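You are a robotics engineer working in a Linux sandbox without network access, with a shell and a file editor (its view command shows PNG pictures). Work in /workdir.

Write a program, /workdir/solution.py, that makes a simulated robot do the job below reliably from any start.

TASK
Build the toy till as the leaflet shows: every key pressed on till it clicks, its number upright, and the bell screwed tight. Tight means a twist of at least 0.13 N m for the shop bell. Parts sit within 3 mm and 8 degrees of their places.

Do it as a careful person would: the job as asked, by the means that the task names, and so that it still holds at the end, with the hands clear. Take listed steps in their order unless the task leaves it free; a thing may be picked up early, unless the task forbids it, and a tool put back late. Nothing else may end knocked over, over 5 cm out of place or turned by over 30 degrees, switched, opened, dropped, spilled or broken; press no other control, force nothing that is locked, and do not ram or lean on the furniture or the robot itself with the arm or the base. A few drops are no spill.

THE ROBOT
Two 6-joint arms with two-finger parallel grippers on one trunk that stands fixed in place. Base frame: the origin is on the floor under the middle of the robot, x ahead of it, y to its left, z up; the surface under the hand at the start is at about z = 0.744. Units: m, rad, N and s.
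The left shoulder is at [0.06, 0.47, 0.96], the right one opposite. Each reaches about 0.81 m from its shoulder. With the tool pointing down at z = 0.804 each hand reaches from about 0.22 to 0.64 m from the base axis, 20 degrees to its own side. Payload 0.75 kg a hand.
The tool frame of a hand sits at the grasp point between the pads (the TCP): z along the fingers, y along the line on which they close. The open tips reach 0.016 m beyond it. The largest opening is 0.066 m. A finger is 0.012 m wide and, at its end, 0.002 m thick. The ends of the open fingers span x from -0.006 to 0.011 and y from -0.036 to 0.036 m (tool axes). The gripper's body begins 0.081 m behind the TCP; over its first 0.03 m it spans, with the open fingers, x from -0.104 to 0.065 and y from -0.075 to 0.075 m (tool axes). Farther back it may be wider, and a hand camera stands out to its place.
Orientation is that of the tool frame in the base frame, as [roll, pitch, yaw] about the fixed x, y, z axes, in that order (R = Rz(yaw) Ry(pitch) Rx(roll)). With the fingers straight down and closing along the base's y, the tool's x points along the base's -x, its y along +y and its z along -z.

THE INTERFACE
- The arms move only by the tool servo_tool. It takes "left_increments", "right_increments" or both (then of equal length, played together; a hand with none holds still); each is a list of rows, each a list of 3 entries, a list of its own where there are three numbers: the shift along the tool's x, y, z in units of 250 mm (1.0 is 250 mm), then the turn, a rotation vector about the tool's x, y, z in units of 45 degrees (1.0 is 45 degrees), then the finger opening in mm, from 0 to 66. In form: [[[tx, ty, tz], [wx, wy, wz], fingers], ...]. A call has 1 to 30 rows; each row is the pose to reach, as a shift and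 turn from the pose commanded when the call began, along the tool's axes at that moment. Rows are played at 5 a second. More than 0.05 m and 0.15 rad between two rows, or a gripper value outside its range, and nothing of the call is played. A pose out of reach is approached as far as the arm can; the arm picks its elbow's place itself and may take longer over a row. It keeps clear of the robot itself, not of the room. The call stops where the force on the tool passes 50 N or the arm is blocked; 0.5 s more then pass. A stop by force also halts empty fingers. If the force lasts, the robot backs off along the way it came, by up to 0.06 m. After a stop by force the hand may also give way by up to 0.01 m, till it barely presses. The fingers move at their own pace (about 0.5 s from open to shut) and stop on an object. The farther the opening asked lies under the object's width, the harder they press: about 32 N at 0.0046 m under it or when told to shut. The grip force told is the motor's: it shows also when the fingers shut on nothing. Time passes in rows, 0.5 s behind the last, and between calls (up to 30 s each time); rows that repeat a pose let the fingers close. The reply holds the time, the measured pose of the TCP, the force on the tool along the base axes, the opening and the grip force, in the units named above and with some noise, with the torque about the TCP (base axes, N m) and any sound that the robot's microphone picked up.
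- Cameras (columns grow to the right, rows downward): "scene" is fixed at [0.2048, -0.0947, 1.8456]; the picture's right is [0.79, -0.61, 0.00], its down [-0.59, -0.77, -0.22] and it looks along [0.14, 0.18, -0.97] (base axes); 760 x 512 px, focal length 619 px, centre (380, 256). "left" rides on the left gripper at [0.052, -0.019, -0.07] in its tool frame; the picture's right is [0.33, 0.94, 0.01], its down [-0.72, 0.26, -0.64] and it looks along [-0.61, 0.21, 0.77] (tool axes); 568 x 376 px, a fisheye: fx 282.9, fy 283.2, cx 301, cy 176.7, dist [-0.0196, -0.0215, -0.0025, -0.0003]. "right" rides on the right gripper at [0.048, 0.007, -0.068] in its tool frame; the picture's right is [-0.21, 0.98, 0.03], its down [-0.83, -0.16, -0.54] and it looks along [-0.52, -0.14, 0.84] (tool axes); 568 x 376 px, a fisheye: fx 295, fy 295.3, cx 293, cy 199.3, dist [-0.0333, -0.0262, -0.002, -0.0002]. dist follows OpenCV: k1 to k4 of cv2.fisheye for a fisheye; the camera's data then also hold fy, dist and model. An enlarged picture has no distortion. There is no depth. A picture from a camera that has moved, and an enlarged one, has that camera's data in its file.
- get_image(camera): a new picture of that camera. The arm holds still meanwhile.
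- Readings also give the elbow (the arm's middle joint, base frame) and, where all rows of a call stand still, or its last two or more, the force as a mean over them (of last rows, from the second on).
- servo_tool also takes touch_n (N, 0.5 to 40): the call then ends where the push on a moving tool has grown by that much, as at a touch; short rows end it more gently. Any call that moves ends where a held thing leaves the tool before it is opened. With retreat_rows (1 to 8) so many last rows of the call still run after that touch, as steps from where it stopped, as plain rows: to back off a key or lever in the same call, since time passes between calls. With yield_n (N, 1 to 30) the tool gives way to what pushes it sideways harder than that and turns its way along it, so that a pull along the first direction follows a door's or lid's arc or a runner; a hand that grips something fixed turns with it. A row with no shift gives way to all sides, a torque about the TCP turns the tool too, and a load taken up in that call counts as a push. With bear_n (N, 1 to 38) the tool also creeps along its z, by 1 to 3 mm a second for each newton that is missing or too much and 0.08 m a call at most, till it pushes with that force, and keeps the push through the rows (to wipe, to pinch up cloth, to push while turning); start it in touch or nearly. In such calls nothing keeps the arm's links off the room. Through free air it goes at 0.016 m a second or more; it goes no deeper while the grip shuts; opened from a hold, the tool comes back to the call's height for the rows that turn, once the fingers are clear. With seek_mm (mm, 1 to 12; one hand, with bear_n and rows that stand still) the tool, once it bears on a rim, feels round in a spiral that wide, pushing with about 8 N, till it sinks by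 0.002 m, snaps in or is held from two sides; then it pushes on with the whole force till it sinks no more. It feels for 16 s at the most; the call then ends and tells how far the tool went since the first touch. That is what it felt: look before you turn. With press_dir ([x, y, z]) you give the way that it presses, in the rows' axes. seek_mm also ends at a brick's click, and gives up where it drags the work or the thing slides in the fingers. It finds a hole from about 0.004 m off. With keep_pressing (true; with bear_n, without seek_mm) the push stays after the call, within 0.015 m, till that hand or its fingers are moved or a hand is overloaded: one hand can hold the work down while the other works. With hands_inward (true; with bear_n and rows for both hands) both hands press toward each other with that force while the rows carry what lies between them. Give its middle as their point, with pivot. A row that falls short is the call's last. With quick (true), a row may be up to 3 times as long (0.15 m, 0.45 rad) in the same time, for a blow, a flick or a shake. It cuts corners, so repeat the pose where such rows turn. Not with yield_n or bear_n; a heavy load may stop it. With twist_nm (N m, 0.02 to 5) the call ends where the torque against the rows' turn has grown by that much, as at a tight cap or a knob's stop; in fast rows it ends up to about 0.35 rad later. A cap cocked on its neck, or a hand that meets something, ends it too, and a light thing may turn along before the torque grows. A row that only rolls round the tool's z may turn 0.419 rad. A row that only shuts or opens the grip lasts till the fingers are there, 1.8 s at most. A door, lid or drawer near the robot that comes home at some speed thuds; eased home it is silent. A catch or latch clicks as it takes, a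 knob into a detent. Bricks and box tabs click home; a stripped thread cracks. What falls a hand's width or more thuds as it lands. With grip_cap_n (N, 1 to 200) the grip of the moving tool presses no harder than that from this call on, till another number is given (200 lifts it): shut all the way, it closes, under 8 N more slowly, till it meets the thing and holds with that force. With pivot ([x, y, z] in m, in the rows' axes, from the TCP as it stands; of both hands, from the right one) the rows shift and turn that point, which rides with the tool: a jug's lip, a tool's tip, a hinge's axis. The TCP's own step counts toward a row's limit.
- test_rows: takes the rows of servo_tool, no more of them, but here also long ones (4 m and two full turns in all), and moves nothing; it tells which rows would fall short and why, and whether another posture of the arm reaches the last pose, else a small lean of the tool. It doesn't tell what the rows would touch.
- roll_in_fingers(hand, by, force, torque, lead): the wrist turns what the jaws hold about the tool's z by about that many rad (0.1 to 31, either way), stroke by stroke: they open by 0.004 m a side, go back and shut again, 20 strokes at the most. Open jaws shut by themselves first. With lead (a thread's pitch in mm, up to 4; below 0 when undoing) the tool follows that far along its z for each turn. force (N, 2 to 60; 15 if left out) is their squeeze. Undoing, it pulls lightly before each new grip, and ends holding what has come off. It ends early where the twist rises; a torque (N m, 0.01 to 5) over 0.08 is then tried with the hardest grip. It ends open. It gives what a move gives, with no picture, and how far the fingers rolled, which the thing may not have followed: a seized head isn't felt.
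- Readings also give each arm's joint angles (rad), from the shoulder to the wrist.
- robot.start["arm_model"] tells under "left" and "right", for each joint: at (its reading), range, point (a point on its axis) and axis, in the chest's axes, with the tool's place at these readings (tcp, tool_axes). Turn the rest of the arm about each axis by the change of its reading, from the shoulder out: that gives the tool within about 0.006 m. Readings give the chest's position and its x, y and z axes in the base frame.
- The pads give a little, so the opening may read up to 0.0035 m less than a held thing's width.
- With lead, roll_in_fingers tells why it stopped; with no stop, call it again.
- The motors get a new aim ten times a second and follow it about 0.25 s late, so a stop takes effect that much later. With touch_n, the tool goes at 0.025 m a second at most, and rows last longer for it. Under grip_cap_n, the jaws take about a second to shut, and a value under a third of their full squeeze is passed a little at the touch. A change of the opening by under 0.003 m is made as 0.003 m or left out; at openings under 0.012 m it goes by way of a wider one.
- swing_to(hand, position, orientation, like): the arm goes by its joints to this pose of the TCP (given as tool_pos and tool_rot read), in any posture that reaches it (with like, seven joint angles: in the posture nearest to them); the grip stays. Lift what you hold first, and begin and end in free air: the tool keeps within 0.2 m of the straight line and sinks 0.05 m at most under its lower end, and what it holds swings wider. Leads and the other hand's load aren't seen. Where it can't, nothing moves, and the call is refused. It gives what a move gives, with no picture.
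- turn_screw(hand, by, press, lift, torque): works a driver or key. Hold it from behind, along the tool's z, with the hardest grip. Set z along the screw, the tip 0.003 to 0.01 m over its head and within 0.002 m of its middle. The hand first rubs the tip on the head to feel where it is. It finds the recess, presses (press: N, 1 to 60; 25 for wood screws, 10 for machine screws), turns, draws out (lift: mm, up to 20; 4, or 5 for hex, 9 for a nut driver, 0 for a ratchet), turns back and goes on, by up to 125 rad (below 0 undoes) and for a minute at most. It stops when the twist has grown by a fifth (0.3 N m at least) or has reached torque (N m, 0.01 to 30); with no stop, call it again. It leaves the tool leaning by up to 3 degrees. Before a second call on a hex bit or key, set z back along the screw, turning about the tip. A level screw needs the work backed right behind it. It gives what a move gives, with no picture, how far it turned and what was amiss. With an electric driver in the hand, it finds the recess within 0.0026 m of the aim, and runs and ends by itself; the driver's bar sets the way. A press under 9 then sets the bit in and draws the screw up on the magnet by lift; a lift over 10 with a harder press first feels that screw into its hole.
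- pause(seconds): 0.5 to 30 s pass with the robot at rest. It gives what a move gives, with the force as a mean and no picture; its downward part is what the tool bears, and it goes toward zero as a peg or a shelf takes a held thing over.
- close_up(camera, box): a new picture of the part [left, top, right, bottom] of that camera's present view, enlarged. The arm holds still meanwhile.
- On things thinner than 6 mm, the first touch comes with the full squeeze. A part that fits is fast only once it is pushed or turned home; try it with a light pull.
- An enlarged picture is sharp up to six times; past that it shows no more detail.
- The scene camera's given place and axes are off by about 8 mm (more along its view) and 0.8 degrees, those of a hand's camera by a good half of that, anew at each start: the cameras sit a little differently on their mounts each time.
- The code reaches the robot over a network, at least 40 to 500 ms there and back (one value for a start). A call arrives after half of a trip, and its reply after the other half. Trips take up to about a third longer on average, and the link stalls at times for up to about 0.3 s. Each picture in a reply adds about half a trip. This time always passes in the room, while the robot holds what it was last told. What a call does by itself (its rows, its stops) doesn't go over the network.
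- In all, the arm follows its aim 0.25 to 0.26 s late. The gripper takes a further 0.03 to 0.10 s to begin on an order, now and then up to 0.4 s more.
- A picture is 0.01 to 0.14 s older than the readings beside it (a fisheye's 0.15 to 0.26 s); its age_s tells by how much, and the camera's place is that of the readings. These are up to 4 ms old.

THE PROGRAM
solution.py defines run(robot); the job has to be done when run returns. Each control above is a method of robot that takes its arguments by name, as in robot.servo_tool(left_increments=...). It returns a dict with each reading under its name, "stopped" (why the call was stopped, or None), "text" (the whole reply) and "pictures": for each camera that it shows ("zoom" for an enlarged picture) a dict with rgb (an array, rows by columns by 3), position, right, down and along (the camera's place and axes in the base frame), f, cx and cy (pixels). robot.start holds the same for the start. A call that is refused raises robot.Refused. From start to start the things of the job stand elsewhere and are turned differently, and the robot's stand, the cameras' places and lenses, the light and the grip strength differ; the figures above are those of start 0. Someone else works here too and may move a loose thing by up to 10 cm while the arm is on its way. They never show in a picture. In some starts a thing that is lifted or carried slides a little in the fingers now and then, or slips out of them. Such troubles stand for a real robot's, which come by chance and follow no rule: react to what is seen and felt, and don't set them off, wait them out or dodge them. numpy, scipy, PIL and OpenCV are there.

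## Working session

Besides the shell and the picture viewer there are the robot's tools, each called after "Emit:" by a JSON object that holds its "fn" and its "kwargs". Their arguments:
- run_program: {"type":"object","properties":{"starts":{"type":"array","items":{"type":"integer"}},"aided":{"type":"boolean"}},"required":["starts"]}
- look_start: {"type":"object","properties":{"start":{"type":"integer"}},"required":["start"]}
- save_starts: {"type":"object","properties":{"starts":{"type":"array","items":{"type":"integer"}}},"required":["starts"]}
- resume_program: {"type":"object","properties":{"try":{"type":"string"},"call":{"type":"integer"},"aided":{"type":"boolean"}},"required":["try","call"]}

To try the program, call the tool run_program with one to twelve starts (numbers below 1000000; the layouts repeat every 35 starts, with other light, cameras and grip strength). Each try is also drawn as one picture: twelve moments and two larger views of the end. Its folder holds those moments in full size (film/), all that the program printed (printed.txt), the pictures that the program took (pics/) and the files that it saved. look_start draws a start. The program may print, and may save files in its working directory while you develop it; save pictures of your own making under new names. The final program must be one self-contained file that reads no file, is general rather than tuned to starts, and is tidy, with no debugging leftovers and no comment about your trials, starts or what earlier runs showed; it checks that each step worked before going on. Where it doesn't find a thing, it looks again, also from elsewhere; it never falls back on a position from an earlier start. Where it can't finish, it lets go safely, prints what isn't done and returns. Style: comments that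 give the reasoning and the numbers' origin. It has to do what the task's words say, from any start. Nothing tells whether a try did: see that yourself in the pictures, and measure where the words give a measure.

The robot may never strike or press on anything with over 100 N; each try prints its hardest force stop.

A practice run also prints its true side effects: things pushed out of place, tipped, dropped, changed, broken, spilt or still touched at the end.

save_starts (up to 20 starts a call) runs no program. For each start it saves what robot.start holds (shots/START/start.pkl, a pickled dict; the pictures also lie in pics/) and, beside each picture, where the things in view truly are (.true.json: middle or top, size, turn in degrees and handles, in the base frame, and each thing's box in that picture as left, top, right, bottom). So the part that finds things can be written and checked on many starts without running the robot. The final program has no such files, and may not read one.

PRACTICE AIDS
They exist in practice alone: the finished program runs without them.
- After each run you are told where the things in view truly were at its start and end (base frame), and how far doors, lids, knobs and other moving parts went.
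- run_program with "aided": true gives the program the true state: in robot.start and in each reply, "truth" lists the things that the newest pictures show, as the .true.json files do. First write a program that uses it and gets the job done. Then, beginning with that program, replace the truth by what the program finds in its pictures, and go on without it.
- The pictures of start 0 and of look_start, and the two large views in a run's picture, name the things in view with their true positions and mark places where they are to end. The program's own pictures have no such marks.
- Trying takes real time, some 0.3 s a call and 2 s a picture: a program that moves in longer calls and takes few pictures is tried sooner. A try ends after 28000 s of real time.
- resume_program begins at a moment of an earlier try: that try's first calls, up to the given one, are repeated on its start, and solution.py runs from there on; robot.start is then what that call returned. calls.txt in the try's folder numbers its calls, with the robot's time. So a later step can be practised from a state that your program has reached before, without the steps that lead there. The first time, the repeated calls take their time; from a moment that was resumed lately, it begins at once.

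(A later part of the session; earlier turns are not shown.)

```bash
cd /workdir && cat src/i_hand.py
```

```text
# ---------------------------------------------------------------- taking and setting down

HOVER = 0.05                                         # over a grasp; the post's top is 36 mm over the fingertips
CARRY = 0.045                                        # a part is carried this high, which clears all others but the post
WEIGHTS = {"till": 5.0, "drawer": 1.5}               # N, by the arm's sag under them; the other parts weigh next to nothing


class Handler(Planner):
    """Takes parts up and sets them down, looking before and after."""

    def see_again(self, arm, part):
        """Looks whether a part still lies as it did, within a few mm, and notes how it lies now."""
        was, rack = part.pose, self.parts["rack"]
        if part.on is rack:
            pic = arm.look(apply(rack.pose, rack.points * [1.2, 1.8, 3]))
            others = self.hiding(pic, [rack] + [coin for coin in self.pieces if coin.on is rack])
            T, share = settle_lying(pic, rack, rack.pose, others, 8 * MM)
            if share > 0.6:
                self.put(rack, T)
            score, T = next(((s, P) for coin, s, P in coins_in_rack(pic, self.parts, T, others) if coin is part), (0, None))
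        else:
            pic = arm.look_at(apply(was, part.middle), part.radius + 0.02)
            others = self.hiding(pic, [part])
            # Where a side is as bright as the table, the outline may settle beside the part; then nearer guesses are tried.
            score, T = -1, None
            for x, y, reach in np.array([(0, 0, 8), (0, 0, 1), (2, 0, 1), (-2, 0, 1), (0, 2, 1), (0, -2, 1)]) * MM:
                if score < SURE:
                    fit = settle_lying(pic, part, shifted(was, [x, y, 0]), others, reach, self.astray(part))
                    score, T = max((score, T), judge(pic, part, *fit, others, True), key=lambda verdict: verdict[0])
        note("see_again", part.name, score, T if T is None else step_to(was, T) * 1e3)
        if score == 0:
            self.find(part, was[:3, 3])
            track = np.vstack([apply(P, 1.2 * part.points) for P in (was, part.pose)])      # it may have shoved others on its way
            for other in self.pieces:
                if other is not part and other.on is None and other.pose is not None and overlap(track, apply(other.pose, other.points)):
                    self.find(other, other.pose[:3, 3])
            return False
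        part.pose, part.score = T, max(score, part.score)
        return np.all(np.abs(step_to(was, T)) < [6 * MM] * 3 + [0.15] * 3)

    def check_on(self, part):
        arm = self.nearest_arm(part.pose[:3, 3])
        if self.view_from(arm, part.pose[:3, 3], 0.24):
            self.see_again(arm, part)

    def see_till(self, arm, reach=8 * MM):
        """Measures the till from where the hand is."""
        till = self.till
        pic = arm.look(apply(till.pose, TILL[0].points * self.scale * 1.15))
        others = self.hiding(pic, [till] + [part for part in self.pieces if part.on is till]) + self.in_hand(arm)
        solids, level = self.built(pic), levelled(till.pose, till.pose[2, 3])
        T, share = settle(pic, solids, level, others, reach)
        if share < 0.75:
            T, share = max((T, share), settle(pic, solids, level, others, 0.025), key=lambda f: f[1])
        note("see_till", share, step_to(till.pose, T) * 1e3)
        if share < (0.5 if norm((T - level)[:3, 3]) < 3 * MM else 0.6):
            raise Trouble("the till is not seen where it was")
        self.put(till, T)

    @staticmethod
    def in_hand(arm):
        return [(arm.part.solids, inv(arm.chain.mount) @ arm.held)] if arm.part else []

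    @staticmethod
    def see_held(arm):
        """Measures how the part sits in the fingers, and tells whether it was seen there.

        It is taken to slide, and to swivel only if nothing else fits: given that freedom, an outline settles on a bevel's inner edges.
        """
        part, mount = arm.part, arm.chain.mount
        if not arm.holding:
            raise Trouble(f"the {part} has slipped out of the fingers")
        if part.name == "bell":                      # it mirrors the fingers, and shows no outline between them
            return False
        pic = arm.look(apply(arm.tool @ arm.held, part.middle + (part.points - part.middle) * (1 + 0.012 / part.radius)))
        ray = unit((apply(arm.held, part.middle) - mount[:3, 3]) * [1, 0, 1])

        def fitted(reach, depth, swivel=0):
            held = pose(FINGERTIP / 2 + depth * ray, Ry(swivel * DEG)) @ pose(-FINGERTIP / 2) @ arm.held
            prior = belief([4 * MM, 0.2 * MM, 2 * MM, 0.005, 0.1 if swivel else 0.003, 0.005], held)
            rough = fit_shape(pic, part.solids, inv(mount) @ held, prior, reach, pic.fingers, reach / 14)
            return fit_shape(pic, part.solids, rough.T, prior, MM, pic.fingers, 0.2 * MM)

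        best = fitted(4 * MM, 0)
        if best.share < 0.85:                        # it may have slid farther; that has to fit clearly better
            rival = max(fitted(3 * MM, -3 * MM), fitted(3 * MM, 3 * MM), fitted(9 * MM, 0), key=lambda f: f.share)
            best = rival if rival.share > max(best.share + 0.12, 0.8) else best
        if best.share < 0.7:
            rival = max((fitted(6 * MM, 0, swivel) for swivel in (-25, -10, 10, 25)), key=lambda f: f.share)
            best = rival if rival.share > 0.92 else best
        note("see_held", part.name, best.share, arm.gap * 1e3, best.share and step_to(np.eye(4), mount @ best.T @ inv(arm.held)) * 1e3)
        if best.share > 0.55:
            arm.held = mount @ best.T
        return best.share > 0.7

    @staticmethod
    def steer(arm, T, within, way=Z, tries=3):
        """Trims the tool till the fingertips are near where T has them, and tells how near; along way, a third counts.

        Each order lands about 1 mm off at random, so this is a matter of trying again.
        """
        for k in range(tries + 1):
            miss = apply(T, FINGERTIP) - apply(arm.tool, FINGERTIP)
            off = norm(miss - 2 / 3 * (miss @ way) * way)
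            if off < within or k == tries:
                note("steer", k, miss * 1e3)
                return off
            arm.trim(T)

    def take(self, arm, part, width, tool):
        """From the hover over a part: down, with the fingers as wide as its neighbours allow, and grip."""
        ways = width + 2 * LEEWAY * np.array([2.4, 2, 1.5, 1])
        free = self.crowding(arm, np.array([tool] * 3), ways[:3] + 4 * MM, self.obstacles(part)[:1]) == 0
        arm.grip(ways[np.argmax([*free, True])])
        part.tried.append(tool)
        arm.check(arm.line(raised(tool, 0.5 * MM), 0.08))
        if self.steer(arm, tool, 2 * MM, tool[:3, 1]) > 6 * MM:
            raise Trouble(f"the fingers don't get down beside the {part}")
        arm.check(arm.grip(0, 2))
        note("grip", part.name, arm.gap * 1e3, width * 1e3, arm.reply[arm.hand + "_grip_force"])
        if not -min(4.5 * MM, 0.7 * width) < arm.gap - width < 2.5 * MM:      # the pads give up to 3.5 mm; a wider gap means it is askew
            raise Trouble(f"the fingers shut to {arm.gap / MM:.1f} mm on the {part}")
        part.tried.pop()
        grasps = (part.twins[:, None] @ part.grasps).reshape(-1, 4, 4)
        found = inv(part.pose) @ arm.tool
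        grasp = grasps[np.argmin(np.sum((grasps - found) ** 2 * [1, 1, 1, 1e3], (1, 2)))]
        arm.part, arm.held = part, inv(nudge(grasp, step_to(grasp, found) * [1, 0, 1, 0, 1, 0]))
        arm.span, arm.origin, arm.load = arm.gap, part.pose, WEIGHTS.get(part.name, 0.0)
        part.pose = part.on = None

    @staticmethod
    def let_go(arm, T, leeway=LEEWAY):
        """Opens the fingers a little, with the part at rest at pose T, and draws the hand up.

        A light part can cling to a pad. Shutting the fingers over it tells; then it is pressed down and let go again.
        """
        part, tool, arm.load = arm.part, arm.tool, 0.0
        for _ in range(3):
            arm.grip(arm.span + 2 * leeway + MM, 2)
            part.pose, arm.part = T, None
            arm.rise(HOVER, 0.1)
            arm.grip(0)
            if arm.gap < 2 * MM:
                return arm.check(arm.grip(OPEN))
            part.pose, arm.part = None, part
            arm.check(arm.line(raised(tool, -2 * MM), 0.04, learn=False))
        part.on = None
        raise Trouble(f"the {part} clings to the fingers")

    def tool_for(self, arm, T, seating=False):
        """The tool's pose that has the held part at pose T, or at a twin of it."""
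        cost, tools = self.holds(arm, arm.part, T[None], self.obstacles(arm.part, 10.0), seating,
                                 (inv(arm.held)[None], np.array([arm.gap])))
        if np.isinf(cost[0, 0]):
            raise Trouble(f"the {arm.part} has turned in the fingers")
        return tools[0, 0]

    def set_down(self, arm, T):
        """Lays the held part at pose T, unless the camera sees or the hand feels that something has been put there."""
        part = arm.part
        self.travel(arm, raised(self.tool_for(arm, T), CARRY))
        self.see_held(arm)
        ground = np.vstack([np.r_[T[:2, 3], self.table] + circle(share * (part.radius + 0.012), 0) for share in (0.3, 0.7, 1)])
        view = Overview(arm.look_at(ground.mean(0), part.radius + 0.06), self.table)
        coloured = (view.tints != GREY) & ~view.covered(self.hiding(view.pic, ()) + self.in_hand(arm), 4)
        note("set_down", view.shows(coloured, ground).mean())
        if T is arm.origin or view.shows(coloured, ground).mean() < 0.08:
            arm.load = 0.0                           # the table is to bear it
            arm.line(self.tool_for(arm, T), 0.05, learn=False)
            note("down", (arm.tool @ arm.held - T)[:3, 3] * 1e3)
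            if T is arm.origin or (arm.tool @ arm.held - T)[2, 3] < 7 * MM:
                return self.let_go(arm, T)
        self.floor = stamp(np.uint8(self.floor), ground, 0) > 0
        raise Trouble(f"something lies where the {part} was to be set down")

    def put_aside(self, arm):
        """Lays the held part on free table: back where it lay; else upright if the hand can; else as it hangs in the fingers."""
        part, grasp = arm.part, (inv(arm.held)[None], np.array([arm.gap]))
        obstacles = self.obstacles(part, 10.0)
        vacant = self.heights()[cells_of(apply(arm.origin, edge_points(part.solids[:1])))].max() < self.table + 5 * MM
        for R in [None] * bool(vacant and part.name not in SLOTS) + [part.rests[0][0][:3, :3], (arm.tool @ arm.held)[:3, :3]]:
            poses = arm.origin[None] if R is None else self.lying(part, R)
            cost = self.holds(arm, part, poses, obstacles, grasps=grasp)[0][:, 0] if len(poses) else [np.inf]
            if np.min(cost) < 10:
                return self.set_down(arm, arm.origin if R is None else poses[np.argmin(cost)])
        self.set_down(arm, arm.origin)

    def fetch(self, part, park=False):
        """Gets the part into a hand that can seat it; or, to park it, onto free table."""
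        for _ in range(8):
            arm, width, tool, stopover = self.plan(part, park)
            grasp, arm.opening = inv(part.pose) @ tool, OPEN
            self.travel(arm, raised(tool, HOVER))
            if self.see_again(arm, part):
                self.take(arm, part, width, part.pose @ grasp)
                arm.rise(CARRY)
                self.see_held(arm)
                if stopover is None:
                    return arm
                self.set_down(arm, stopover)
                if park:
                    return arm
        raise Trouble(f"the {part} could not be taken")

    def in_the_way(self, part):
        """Whether a part lies on the till's site; or on its way there, unless it can't be moved and the till must go over it."""
        points = apply(part.pose, part.points)
        return overlap(self.footprint(self.site, 0.01, part), points) or overlap(self.swept(), points) and self.movable(part)

    def clear_site(self):
        """Parks what lies on the till's site; then makes sure that nothing near it has been moved onto it meanwhile."""
        for _ in range(3):
            for part in sorted(filter(self.in_the_way, self.pieces), key=lambda p: -p.pose[1, 3]):
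                self.fetch(part, park=True)
            for part in sorted(self.pieces, key=lambda p: p.pose[1, 3]):
                if overlap(self.footprint(self.site, 0.1), apply(part.pose, part.points)):
                    self.check_on(part)
            if not any(map(self.in_the_way, self.pieces)):
                return
        raise Trouble("the till's site can't be cleared")

    def routes_to(self, site):
        """The till's poses on the way to a site, straight or bowed to a side. It turns late, when it is clear of its neighbours."""
        start = self.till.pose
        shift, angle = (site - start)[:3, 3], yaw_of(site @ inv(start))
        for bow in (0, 0.02, -0.02, 0.04, -0.04, 0.06, -0.06):
            yield np.array([pose(start[:3, 3] + s * shift + bow * np.sin(np.pi * s) * Y, Rz(s * s * angle) @ start[:3, :3])
                            for s in np.linspace(0, 1, 13)])

    def carries(self, arm, route, obstacles):
        """For each grasp, the costs of carrying the till from the start of a route to each of its poses, and from each to its end."""
        till = self.till
        tips = till.grasps[:, :3, 3] + till.grasps[:, :3, :3] @ FINGERTIP
        cost, tools = self.holds(arm, till, route, obstacles)
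        cost += 30 * norm(tips[:, :2] * (1 - np.abs(till.grasps[:, :2, 1])))             # off its middle, it would swivel between the pads
        # A stretched arm barely lifts the till. Leaning the tool brings the wrist, 0.2 m behind it, nearer the shoulder.
        cost += (np.maximum(norm(tools[..., :2, 3] - 0.2 * tools[..., :2, 2] - arm.chain.shoulder[:2]) - 0.48, 0) / 0.04) ** 2
        some = np.isfinite(cost).any(0)
        own = [(cv2.dilate(self.heights(self.pieces), disc(2 * MM)), np.inf)]             # a leaning hand may meet the till itself
        cost[:, some] += self.crowding(arm, till.pose @ till.grasps[some], till.widths[some] + 4 * LEEWAY, own)
        angles = arm.chain.ik_many((route[:, None] @ till.grasps).reshape(-1, 4, 4))[0].reshape(*cost.shape, 6)
        breaks = np.cumsum(np.isinf(cost) | (np.abs(np.diff(angles, axis=0, prepend=angles[:1])).max(2) > 0.7), 0)
        return np.where(breaks == 0, cost[0] + cost, np.inf), np.where(breaks == breaks[-1], cost + cost[-1], np.inf)

    def till_move(self, sites, prices):
        """Settles on one of these sites and on the route there, on which the till may be set down once for a fresh grasp.

        Gives the first leg: the arm, its grasp's number, and the till's poses.
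        """
        till, obstacles, arms, least = self.till, self.obstacles(self.till), list(self.arms.values()), np.inf
        fixed = np.maximum(self.heights([till, *filter(self.movable, self.pieces)]), self.clutter) > self.table + MM
        no_room = fixed | ~self.floor
        ground = np.vstack([share * edge_points(till.solids[:1]) for share in np.linspace(0.2, 1.1, 7)])
        for site, price in zip(sites, prices):
            if price >= least:
                break
            route = min(self.routes_to(site), key=lambda poses: sum(fixed[cells_of(apply(T, ground))].sum() for T in poses[2:]))
            there, onward = np.stack([self.carries(arm, route, obstacles) for arm in arms], 1)
            stops = [np.inf if no_room[cells_of(apply(T, ground))].any() else 2 * REGRASP for T in route[1:-1]]
            totals = price + there + np.r_[np.inf, stops + onward.min((0, 2))[1:-1], 0][:, None]
            if totals.min() < least:
                a, stop, k = np.unravel_index(totals.argmin(), totals.shape)
                least, self.site, self.route = totals.min(), site, route
        if np.isinf(least):
            self.site = None
            raise Trouble("no hand can carry the till")
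        note("till_move", least, arms[a].hand, till.grasps[k], self.site, stop)
        return arms[a], k, self.route[:stop + 1]

    def carry_till(self, arm, k, route):
        """Carries the till along a route by a key's stem."""
        till = self.till
        grasp, arm.opening = till.grasps[k], OPEN
        self.travel(arm, raised(till.pose @ grasp, HOVER))
        self.see_till(arm)
        # It is carried low, in case it slips, and lifted higher only if it has to pass over something.
        passed = np.any([stamp(np.zeros(GRID, np.uint8), apply(T, 1.03 * till.points), 1) for T in route[1:]], 0)
        lift = np.clip(np.maximum(self.heights([till]), self.clutter)[passed].max() - self.table + 0.025, 0.035, 0.085)
        way = [arm.near(raised(T @ grasp, min(lift, 0.03 + 0.015 * n))) for n, T in enumerate(route)]
        self.take(arm, till, till.widths[k], till.pose @ grasp)
        # So loaded, the joints' friction alone can read as enough force for a stop; then the way is taken up again.
        for _ in range(4):
            if not arm.follow([way[:1], way], 0.05) or not arm.holding:
                break
            way = way[np.argmin(norm(way - arm.angles)):]
        arm.load = 0.0
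        if not arm.holding or norm((arm.tool - route[-1] @ grasp)[:2, 3]) > 0.03:
            raise Trouble("the till could not be carried to its site")
        arm.check(arm.line(route[-1] @ grasp, 0.04, learn=False))
        self.let_go(arm, route[-1])
        self.see_till(arm, 0.02)

    def bring_till(self):
        """Clears a site that both hands reach, and brings the till there."""
        if self.site is None:
            self.till_move(*self.sites())
        for _ in range(3):
            leg = self.till_move([self.site], [0])
            self.clear_site()
            checkpoint(self, "parked")
            self.carry_till(*leg)
            if np.all(np.abs(step_to(self.site, self.till.pose)) < [0.015] * 3 + [0.15] * 3):
                self.site, self.route = self.till.pose, [self.till.pose]
                return
        raise Trouble("the till has not come to its site")

    def recover(self):
        """After a trouble: empties the hands, draws them up, and finds out anew where the things near them are."""
        spot = self.arms[self.busy].tool[:3, 3]
        for arm in sorted(self.arms.values(), key=lambda a: a.hand != self.busy):
            if arm.part is self.till:
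                T, arm.load = levelled(arm.tool @ arm.held, self.table), 0.0
                if arm.holding:
                    arm.follow([[arm.near(T @ inv(arm.held))]], 0.04, False)
                self.let_go(arm, T)
            elif arm.holding:
                arm.part.tried.append(arm.tool)
                self.withdraw(arm)
                self.see_held(arm)
                self.put_aside(arm)
            elif arm.hand == self.busy:
                arm.part, arm.load = None, 0.0
                arm.grip(max(arm.opening, arm.gap + LEEWAY))
                arm.rise(HOVER * (arm.tool[2, 3] < self.table + 0.2))
        self.find_till_again()
        for part in self.pieces:
            if part.pose is None or part.on is None and part.score < LIKELY:
                self.find(part, spot)
            elif part.on is None and norm((part.pose[:3, 3] - spot)[:2]) < part.radius + 0.13:
                self.check_on(part)

    def withdraw(self, arm):
        """Draws the held part out of its seat, if it is in it."""
        x, y, z = (inv(self.seat_of(arm.part)) @ arm.tool @ arm.held)[:3, 3]
        if arm.part.name == "drawer" and abs(x) < 0.02 and y > -0.07 and z < 0.01:
            arm.check(arm.line(shifted(arm.tool, (-0.075 - y) * self.till.pose[:3, 1]), 0.04, learn=False))
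        arm.rise(0.03)
```

```bash
cd /workdir && ls -t dev | head -30 && cat dev/sub.py && cat dev/build.sh && ls -t /tmp/*.py | head -5 && cat /tmp/x.py && sed -n 1,60p src/g_cell.py
```

```text
devtail.py
t_plan.py
final.py
heldlib.py
heldset.py
t_bell.py
t_held.py
bells.pkl
digest.py
cat.py
t_find.py
n.sh
joints.py
sub.py
forces.py
common.py
show.py
ortho.py
tillobs.pkl
cal.pkl
build.sh
fit_parts.py
fit_fing.py
ba.py
cal.py
fit_till.py
ld.py
base0.py
mont.py
kin0.py
def sub(p,a,b):
    import glob; p=glob.glob('/workdir/src/'+p+'*')[0] if '/' not in p else p
    s=open(p).read(); assert s.count(a)==1,(p,a,s.count(a)); open(p,'w').write(s.replace(a,b))
def subdef(p,name,new):
    """replaces a def (function or method) by new text"""
    import glob,re; p=glob.glob('/workdir/src/'+p+'*')[0]; L=open(p).read().split('\n')
    i=[k for k,l in enumerate(L) if re.match(r'\s*def '+name+r'\(',l)]; assert len(i)==1,(name,i); i=i[0]
    ind=len(L[i])-len(L[i].lstrip()); j=i+1
    while j<len(L) and (not L[j].strip() or len(L[j])-len(L[j].lstrip())>ind): j+=1
    while not L[j-1].strip(): j-=1
    L[i:j]=new.strip('\n').split('\n') if new else []
    if not new: del L[i]
    open(p,'w').write('\n'.join(L))
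#!/bin/bash
# usage: dev/build.sh [experiment.py]  -> solution.py with the dev harness
cd /workdir; cat src/[a-z]_*.py $1 dev/devtail.py > solution.py; python3 -c "import solution"
/tmp/t.py
/tmp/e.py
/tmp/t4.py
/tmp/t2.py
/tmp/x.py


def run(robot):
    import glob
    t = robot.start['t']
    import re
    for r in ('040_start134', '040_start102'):
        for m in re.finditer(r'#(\d+) (\d+)s CHECKPOINT before (\S+)', open(f'/workdir/runs/{r}/notes.txt').read()):
            if abs(int(m[2]) - t) < 1.5: path, name = f'/workdir/runs/{r}/cp/{m[1]}.pkl', m[3]
    c = restore(Builder, robot, path)
    rng = np.random.default_rng(1)
    for part in c.pieces[c.pieces.index(c.parts[name]):]:
        arm = c.persist(c.fetch, part)
        room = c.room_for(part)
        places = CORNER + np.argwhere(room > min(0.07, room.max() - 0.005)) * CELL
        spot = places[np.argmin(norm(places - [0.44, 0.35 * np.sign(arm.chain.shoulder[1])]))]
        away = np.r_[spot - arm.chain.shoulder[:2], 0]
        T = pose([*spot, c.table + 0.075], Rz(np.arctan2(away[1], away[0])) @ Ry(-60 * DEG) @ Rz(rng.choice([0, 0, 0.6, -0.6])) @ DOWN)
        c.travel(arm, T)
        arm.grip(OPEN, 3); arm.grip(0); note('DROPPED', part.name)
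        first = [1]
        def step():
            if first:
                first.pop(); c.see_held(arm)
            c.fit(part)
        try:
            c.persist(step)
            print('done', part.name)
        except Trouble as e:
            print('FAILED', part.name)
            if part.pose is None: part.pose = pose([0.6, 0.8, c.table])
    c.retire()


# ---------------------------------------------------------------- the work cell

def lookout(arm, target, distance, lean, spin, side=0.0):
    """The tool's pose that shows a point just beside the fingertips, from so far away.

    lean tips the fingers away from the shoulder, side tips them sideways, spin turns the wrist.
    """
    away = target - arm.chain.shoulder
    R = Rz(np.arctan2(away[1], away[0])) @ Ry(-lean) @ Rx(side) @ Rz(spin) @ DOWN
    camera = arm.chain.mount[:3, 3]
    return pose(target - R @ (camera + distance * unit([-0.25, -2 * camera[1], 1])), R)


CELL, CORNER, GRID = 2 * MM, np.array([-0.1, -0.9]), (550, 900)      # the map of the table: a cell's size, origin, cells
LOOKOUTS = [(x, y) for k, y in enumerate((0.53, 0.32, 0.11)) for x in (0.29, 0.47, 0.65)[::(-1) ** k]]
ROBOT = [block(None, 560, 1300, 0, 832, 0, -100)] + [block(None, 190, 190, 0, 1030, 60, 50, y) for y in (-470, 470)]


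def cells_of(points):
    index = np.clip(np.rint((points[..., :2] - CORNER) / CELL).astype(int), 0, np.array(GRID) - 1)
    return index[..., 0], index[..., 1]


def disc(radius):
    return cv2.getStructuringElement(cv2.MORPH_ELLIPSE, (2 * round(radius / CELL) + 1,) * 2)


def stamp(grid, points, value):
    """Fills the cells under the convex hull of the points."""
    cv2.fillConvexPoly(grid, cv2.convexHull(np.int32(np.stack(cells_of(points)[::-1], -1))), float(value))
    return grid


class Cell:
    """What is known of the table, the till and the parts, and the means to look at them."""

    def __init__(self, robot):
        self.robot = robot
        self.arms = {hand: Arm(robot, hand) for hand in HANDS}
        self.arms["left"].other, self.arms["right"].other = self.arms["right"], self.arms["left"]
        self.table, self.scale = 0.744, 1.0          # the task's rough height, until measured
        self.parts, self.busy = {}, None
        self.floor = self.clutter = None             # maps: where there is table; how high other things stand

    @property
    def till(self):
        return self.parts["till"]

    @property
    def pieces(self):
        return list(self.parts.values())[2:]

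    def put(self, carrier, T):
        """Notes a new pose of a thing, and of what rides on it."""
        for part in self.pieces:
            if part.on is carrier:
                part.pose = T @ inv(carrier.pose) @ part.pose
        carrier.pose = T
```

```bash
cd /workdir && sed -n 60,336p src/g_cell.py
```

```text
        carrier.pose = T

    def astray(self, part):
        """Whether a part lies loose on the till, where it may lean on a stem."""
        return part.on is None and apply(part.pose, part.points)[:, 2].min() > self.table + 0.03

    def bodies(self, but=(), seen_from=np.eye(4)):
        return [(p.solids, inv(seen_from) @ p.pose) for p in self.parts.values() if p.pose is not None and p not in but]

    def hiding(self, pic, but):
        return pic.fingers + self.bodies(but, pic.pose)

    def heights(self, but=()):
        """The map of the highest known thing over each cell. A top keeps the slope it is seen with: a degree is 4 mm across the till."""
        grid = np.full(GRID, self.table, np.float32)
        for solids, T in self.bodies(but) + [(ROBOT, np.eye(4))]:
            up = T[:3, 2] if T[2, 2] > 0.99 else Z
            for points in (apply(T, solid.points) for solid in solids):
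                j, i = cv2.findNonZero(stamp(np.zeros(GRID, np.uint8), points, 1)).reshape(-1, 2).T
                grid[i, j] = np.maximum(grid[i, j], (np.max(points @ up) - (CORNER + np.c_[i, j] * CELL) @ up[:2]) / up[2])
        return grid

    def travel(self, arm, target, speed=0.3):
        """Takes the tool, with what it holds, to a pose: by the lowest arch that clears everything."""
        if self.busy not in (None, arm.hand):
            other = self.arms[self.busy]
            self.travel(other, other.chain.fk(REST))
        self.busy = arm.hand
        if not arm.aim_known:
            arm.swing(arm.near(raised(arm.tool, 0.01)))
        points = np.vstack([arm.hull(arm.gap)] + ([apply(arm.held, edge_points(arm.part.solids[:1]))] if arm.part else []))
        heights = cv2.dilate(np.maximum(self.heights([arm.part]), self.clutter), disc(8 * MM))
        ends, best = (arm.tool, target), (np.inf, None)
        for rise in np.arange(0, 0.27, 0.03):
            top = min(T[2, 3] for T in ends) + rise
            stops = [arm.angles] + [arm.near(raised(T, max(0, top - T[2, 3]))) for T in ends] + [arm.near(target)]
            path = np.vstack([np.linspace(a, b, 2 + int(np.abs(a - b).max() / 0.04)) for a, b in zip(stops, stops[1:])])
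            clouds = np.array([apply(arm.chain.fk(q), points) for q in path])
            dips = np.maximum(heights[cells_of(clouds)] + 15 * MM - clouds[..., 2], 0).sum(1)
            # Near its two ends the tool may be as close to things as it is at these.
            near_end = np.min([norm(clouds[..., :2] - clouds[k, :, :2]).max(1) for k in (0, -1)], 0) < 6 * MM
            best = min(best, (np.max(dips * ~near_end) + 0.01 * rise, stops), key=lambda b: b[0])
            if best[0] <= 0.01 * rise:
                break
        arm.check(arm.follow([[stop] for stop in best[1][1:]], speed))

    def view_from(self, arm, point, distance, spin=0.0, side=0.0, lean=-10 * DEG):
        """Takes an empty hand to where it sees the point, leaning no more than its reach needs."""
        views = np.array([lookout(arm, point, distance, lean + more * DEG, spin, side) for more in range(0, 70, 4)])
        clouds = np.array([apply(T, arm.hull(OPEN)) for T in views])
        heights = cv2.dilate(np.maximum(self.heights(), self.clutter), disc(0.015))
        ok = arm.chain.ik_many(views, 0.01)[1] & np.all(clouds[..., 2] > heights[cells_of(clouds)] + 0.02, 1)
        if ok.any():
            arm.opening = OPEN
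            self.travel(arm, views[ok][0])
        return ok.any()

    def nearest_arm(self, point):
        return min(self.arms.values(), key=lambda arm: norm(point - arm.chain.shoulder) - 0.1 * (arm.hand == self.busy))

    def built(self, pic):
        """The solids of the till and of the parts on it, in the till's frame.

        The drawer's front, and any side seen so aslant that it mirrors the table, would give false edges; they are masked.
        """
        camera = (inv(self.till.pose) @ pic.pose)[:3, 3]
        masks = [mask.resized(self.scale) for mask in SIDES
                 if mask is SIDES[0] or 0 < (camera - mask.middle * self.scale)[:2] @ unit(mask.middle[:2]) < 0.4 * camera[2]]
        return self.till.solids + masks + [solid.moved(inv(self.till.pose) @ part.pose, part.name in STEMS)
                                           for part in self.pieces if part.on is self.till for solid in part.solids]

    def find_till_again(self):
        """Looks for the till from above, wherever about its last place it may now stand."""
        till = self.till
        for spin, arm in itertools.product((0, 60 * DEG), sorted(self.arms.values(), key=lambda a: a.hand != self.busy)):
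            if self.view_from(arm, till.pose[:3, 3], 0.38, spin):
                pic = arm.look_at(till.pose[:3, 3], 0.27)
                T, share = settle(pic, self.built(pic), till.pose, pic.fingers, 0.012)
                if share < 0.8:
                    fit = find_till(pic, self.table, self.built(pic))
                    if fit.share > share:
                        T, share = settle(pic, self.built(pic), levelled(pic.pose @ fit.T, self.table), pic.fingers, 8 * MM)
                note("find_till_again", share, T)
                if share > 0.7:
                    return self.put(till, T)
        raise Trouble("the till is not to be seen")

    def examine(self, arm, spot, level, length, candidates, fallen):
        """Takes a close picture of a spot, and notes a candidate that is seen there better than it was before."""
        if candidates[0].colour == "brown" and self.clutter[cells_of(spot)] > self.table + MM:
            return                                   # a wooden stand has a coin's colour, and edges enough
        pic = arm.look_at(spot, 1.6 * max(part.radius for part in candidates) + 0.015)
        unsure = [p for p in self.parts.values() if p.score < SURE or p.on in candidates]
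        others = self.hiding(pic, unsure)
        score, T, part = identify(pic, spot, length, level, candidates, others, fallen, level > self.table)
        note("identify", spot, length, part.name, score)
        if part.name == "rack":                      # the rack counts as found when its coins are
            for coin, share, P in coins_in_rack(pic, self.parts, T, others) if score > 0.85 else ():
                if share > coin.score and coin.on is not self.till:
                    coin.pose, coin.score, coin.on, part.pose = P, share, part, T
            part.score = min(self.parts[name].score for name in SLOTS)
        elif score >= SURE or score > part.score and not any(overlap(apply(T, 0.8 * part.points), apply(P, solids[0].points))
                                                             for solids, P in self.bodies(unsure + [self.till] * int(level > self.table))):
            part.pose, part.score, part.on = T, score, None

    def look_round(self, arm, point, wanted, fallen=False):
        """Takes a wide picture, and a closer one of each patch in it that may be a wanted part."""
        view = Overview(arm.look_at(point, 0.18), self.table)
        for colour in ("yellow", "blue", "green", "wood", "brown", "grey", "chrome"):
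            open_ = [part for part in wanted if part.score < SURE]
            for pixel, length in list(view.patches(colour, self.bodies(open_, view.pic.pose))):
                candidates = [part for part in open_ if part.colour == colour and part.score < SURE
                              and (1.2 if colour == "wood" else 0.4) * part.radius < length < 2 * part.radius + 0.025]
                if candidates:
                    self.examine(arm, on_level(view.pic, pixel, self.table + 0.015), self.table, length, candidates, fallen)
        return view

    def comb(self, arm, view, part):
        """Tries the part's outline on everything unexplained on the table, and on all of its colour that has fallen on the till."""
        pic, others = view.pic, self.hiding(view.pic, [part])
        deck = apply(self.till.pose, np.mgrid[-96:97:16, -72:73:16, DECK + 4:DECK + 5].reshape(3, -1).T * MM * self.scale)
        alike = np.isin(view.tints, TINTS[part.colour]) & ~view.covered(self.hiding(pic, [part, self.till, self.parts["drawer"]]), 2)
        places = [(pixel, self.table) for pixel in view.unexplained(others)]
        places += [(pic.pixels(apply(inv(pic.pose), spot + 8 * MM * Z)), spot[2]) for spot in deck[view.shows(alike, deck + 8 * MM * Z)]]
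        fits = [(*locate(pic, part, pixel, 0.015, level, part.rests, others, level > self.table), level) for pixel, level in places]
        for T, share, level in sorted(fits, key=lambda f: -f[1])[:4]:
            if share > 0.6 and part.score < SURE:
                self.examine(arm, apply(T, part.middle), level, 2 * part.radius, [part], True)

    def find(self, part, near=None):
        """Looks for a part: from several sides about a point, or about a doubtful sighting; else all over the table."""
        part.lose()
        wanted = [part]
        if part.name in SLOTS:
            wanted.append(self.parts["rack"])
            wanted[1].score = 0.0

        def look(point, *stance):
            arm = self.nearest_arm(point)
            if part.score < SURE and self.view_from(arm, point, *stance):
                view = self.look_round(arm, point, wanted, True)
                if part.score < LIKELY and part.name != "drawer":        # its colour can't be missed
                    self.comb(arm, view, part)

        def circle_round(point):
            for distance, spin, side, lean in ((0.34, 0, 0, -10), (0.24, 70, 20, 10), (0.24, -70, -20, 10), (0.24, 150, 0, -15)):
                look(point if part.score < LIKELY else part.pose[:3, 3], distance, spin * DEG, side * DEG, lean * DEG)

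        points = [np.array([x, y * side, self.table]) for side in (1, -1) for x, y in LOOKOUTS]
        if near is not None:
            points.sort(key=lambda point: norm(point - near))
            circle_round(np.r_[near[:2], self.table])
        for point in points:
            best = part.score
            if best < LIKELY:
                look(point, 0.3, 40 * DEG)
                if part.score > best:
                    circle_round(part.pose[:3, 3])
        note("find", part.name, part.score, part.pose)
        if part.pose is None:
            raise Trouble(f"the {part} is not to be found")

    def survey(self):
        """Looks over the whole table for the parts, for bare table, and for what else stands there."""
        self.clutter, views = np.full(GRID, self.table + 0.12, np.float32), []
        for arm in self.arms.values():
            for x, y in LOOKOUTS:
                point = np.array([x, y * np.sign(arm.chain.shoulder[1]), self.table])
                if self.view_from(arm, point, 0.38):
                    views.append(self.look_round(arm, point, [p for p in self.parts.values() if p.name not in SLOTS]))
                    views[-1].pic.forget()
        self.find_till_again()
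        self.map_table(views)
        checkpoint(self, "surveyed")
        for part in self.pieces:
            if part.score < SURE:
                self.find(part, None if part.pose is None else part.pose[:3, 3])
        self.map_table(views)

    def map_table(self, views):
        """Table is where any view shows it. Wood, card and paper stand where none does, as high as no view sees past."""
        shape = np.array(GRID) // 2
        ground = np.c_[CORNER + (np.indices(shape).reshape(2, -1).T + 0.25) * 2 * CELL, np.full(shape.prod(), self.table)]
        bare = np.any([view.shows(view.bare, ground) for view in views], 0)
        known = [view.covered(self.bodies((), view.pic.pose), 3) & ~view.hidden for view in views]
        stuff = ~bare & np.any([view.shows(view.stuff & ~mask, ground) for view, mask in zip(views, known)], 0)
        tops = np.full(stuff.sum(), 0.2)
        for level in (0.16, 0.12, 0.09, 0.07, 0.055, 0.04, 0.03, 0.02, 0.01):
            points = ground[stuff] + [0, 0, level]
            for view, mask in zip(views, known):
                tops[view.shows(view.bare | (mask & (level > 0.05)), points)] = level
        clutter = np.zeros(len(ground), np.float32)
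        clutter[stuff] = tops
        clutter = cv2.morphologyEx(clutter.reshape(shape), cv2.MORPH_OPEN, np.ones((3, 3)))
        labels = cv2.connectedComponents(np.uint8(clutter > 0))[1]
        clutter[np.bincount(labels.ravel())[labels] * (2 * CELL) ** 2 < 0.042 ** 2] = 0         # smaller than any stand: glare, or a part
        self.clutter = np.float32(self.table) + clutter.repeat(2, 0).repeat(2, 1)
        floor = np.uint8(bare.reshape(shape).repeat(2, 0).repeat(2, 1))
        for part in self.parts.values():
            if part.pose is not None:
                stamp(floor, apply(part.pose, part.points), 1)
        self.floor = (cv2.morphologyEx(floor, cv2.MORPH_CLOSE, disc(0.024)) > 0) & (self.clutter < self.table + MM)

    def first_sight(self, arm):
        """The till's fit from a high lookout over the middle of the table, or from beside that."""
        side = np.sign(arm.chain.shoulder[1])
        for x, y in ((0.5, 0), (0.5, -0.15 * side), (0.5, 0.15 * side), (0.6, 0), (0.35, 0)):
            for lean in np.arange(15, 60, 5) * DEG:
                angles = arm.chain.ik(lookout(arm, np.array([x, y, self.table]), 0.46, lean, 0), 0.01)
                if angles is not None:
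                    arm.swing(angles)
                    pic = arm.look_at(np.array([x, y, self.table]), 0.36)
                    fit = find_till(pic, self.table)
                    if fit.share > 0.7:
                        return pic.pose @ fit.T
                    break
        raise Trouble("the till is not to be seen")

    def circle_till(self, arm):
        """Looks at the till from varied postures, and at the fingers. Gives the sightings, and the best fit of the fingers."""
        till, sightings, fingers = self.first_sight(arm), [], Fit(None)
        for distance, lean, spin, side in ((0.38, 25, -120, 10), (0.25, 0, -70, -20), (0.36, 50, -25, 20), (0.25, 0, 0, 0),
                                           (0.40, 20, 35, -25), (0.25, 10, 80, 20), (0.30, 40, 130, -10)):
            middle = apply(till, [0, 0, DECK * MM])
            views = [lookout(arm, middle, distance, (lean + more) * DEG, spin * DEG, side * DEG) for more in range(0, 45, 5)]
            angles, ok = arm.chain.ik_many(np.array(views), 0.02)
            ok &= np.array([apply(T, FINGERTIP)[2] for T in views]) > self.table + 0.125
            if not ok.any():
                continue
            arm.follow([angles[ok][:1]])
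            pic = arm.look(apply(till, TILL[0].points * 1.25))
            fit = Fit(inv(pic.pose) @ till)
            for reach, slack in ((0.05, 2 * MM), (0.012, MM), (0.003, 0.25 * MM)):
                fit = fit_shape(pic, TILL, fit.T, belief([0.03] * 3 + [0.1] * 3), reach, pic.fingers, slack)
            if fit.share < 0.75:
                fit = find_till(pic, till[2, 3])
            if fit.share > 0.75:
                sightings.append((arm.hand, arm.q, fit))
                till = pic.pose @ fit.T
            if fingers.share < 0.97:
                fingers = max(self.see_fingers(arm), fingers, key=lambda f: f.share)
                arm.chain.mount = inv(fingers.T)
        arm.follow([[REST]])
        return sightings, fingers

    def measure_up(self):
        """Calibrates both arms on the till. Its views agree to a misfit of 1 or so, unless it has been moved between them."""
        chains = {hand: arm.chain for hand, arm in self.arms.items()}
        for allowed in (1.3, 1.8, 2.5):
            for arm in self.arms.values():
                arm.chain.offsets, arm.chain.mount = np.zeros(6), arm.chain.told_mount
                arm.swing(REST)
            sightings, fingers = zip(*map(self.circle_till, self.arms.values()))
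            if min(map(len, sightings)) < 4 or min(fit.share for fit in fingers) < 0.85:
                continue
            hand, q, fit = sightings[-1][-1]
            till = levelled(chains[hand].fk(q) @ chains[hand].mount @ fit.T, self.table)
            till, scale, misfit = calibrate(chains, sum(sightings, []), dict(zip(HANDS, fingers)), till)
            note("calibrated", list(map(len, sightings)), scale, misfit, till, [c.offsets * 1e3 for c in chains.values()])
            if misfit < allowed:
                self.parts, self.scale, self.table = kit(scale), scale, till[2, 3]
                self.till.pose, self.till.score = till, 1.0
                return
        raise Trouble("the cameras could not be calibrated")

    @staticmethod
    def see_fingers(arm):
        pic = arm.look_at(apply(arm.tool, FINGERTIP / 2), 0.058)
        solids = [s.moved(pose([0, side * arm.gap / 2, 0])) for side in (1, -1) for s in FINGERS[side]]
        fits = []
        for depth in (-9 * MM, 0, 9 * MM):           # only the short tips tell the depth, so start from several
            fit = Fit(inv(nudge(arm.chain.told_mount, [0, 0, depth, 0, 0, 0])))
            for reach, slack in ((0.015, MM), (0.003, 0.4 * MM), (0.001, 0.15 * MM)):
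                guess = pose(fit.T[:3, 3], arm.chain.told_mount[:3, :3].T)
                fit = fit_shape(pic, solids, guess, belief([0.01] * 3 + [0.007] * 3), reach, slack=slack)
            fits.append(fit)
        return max(fits, key=lambda f: f.share)
```

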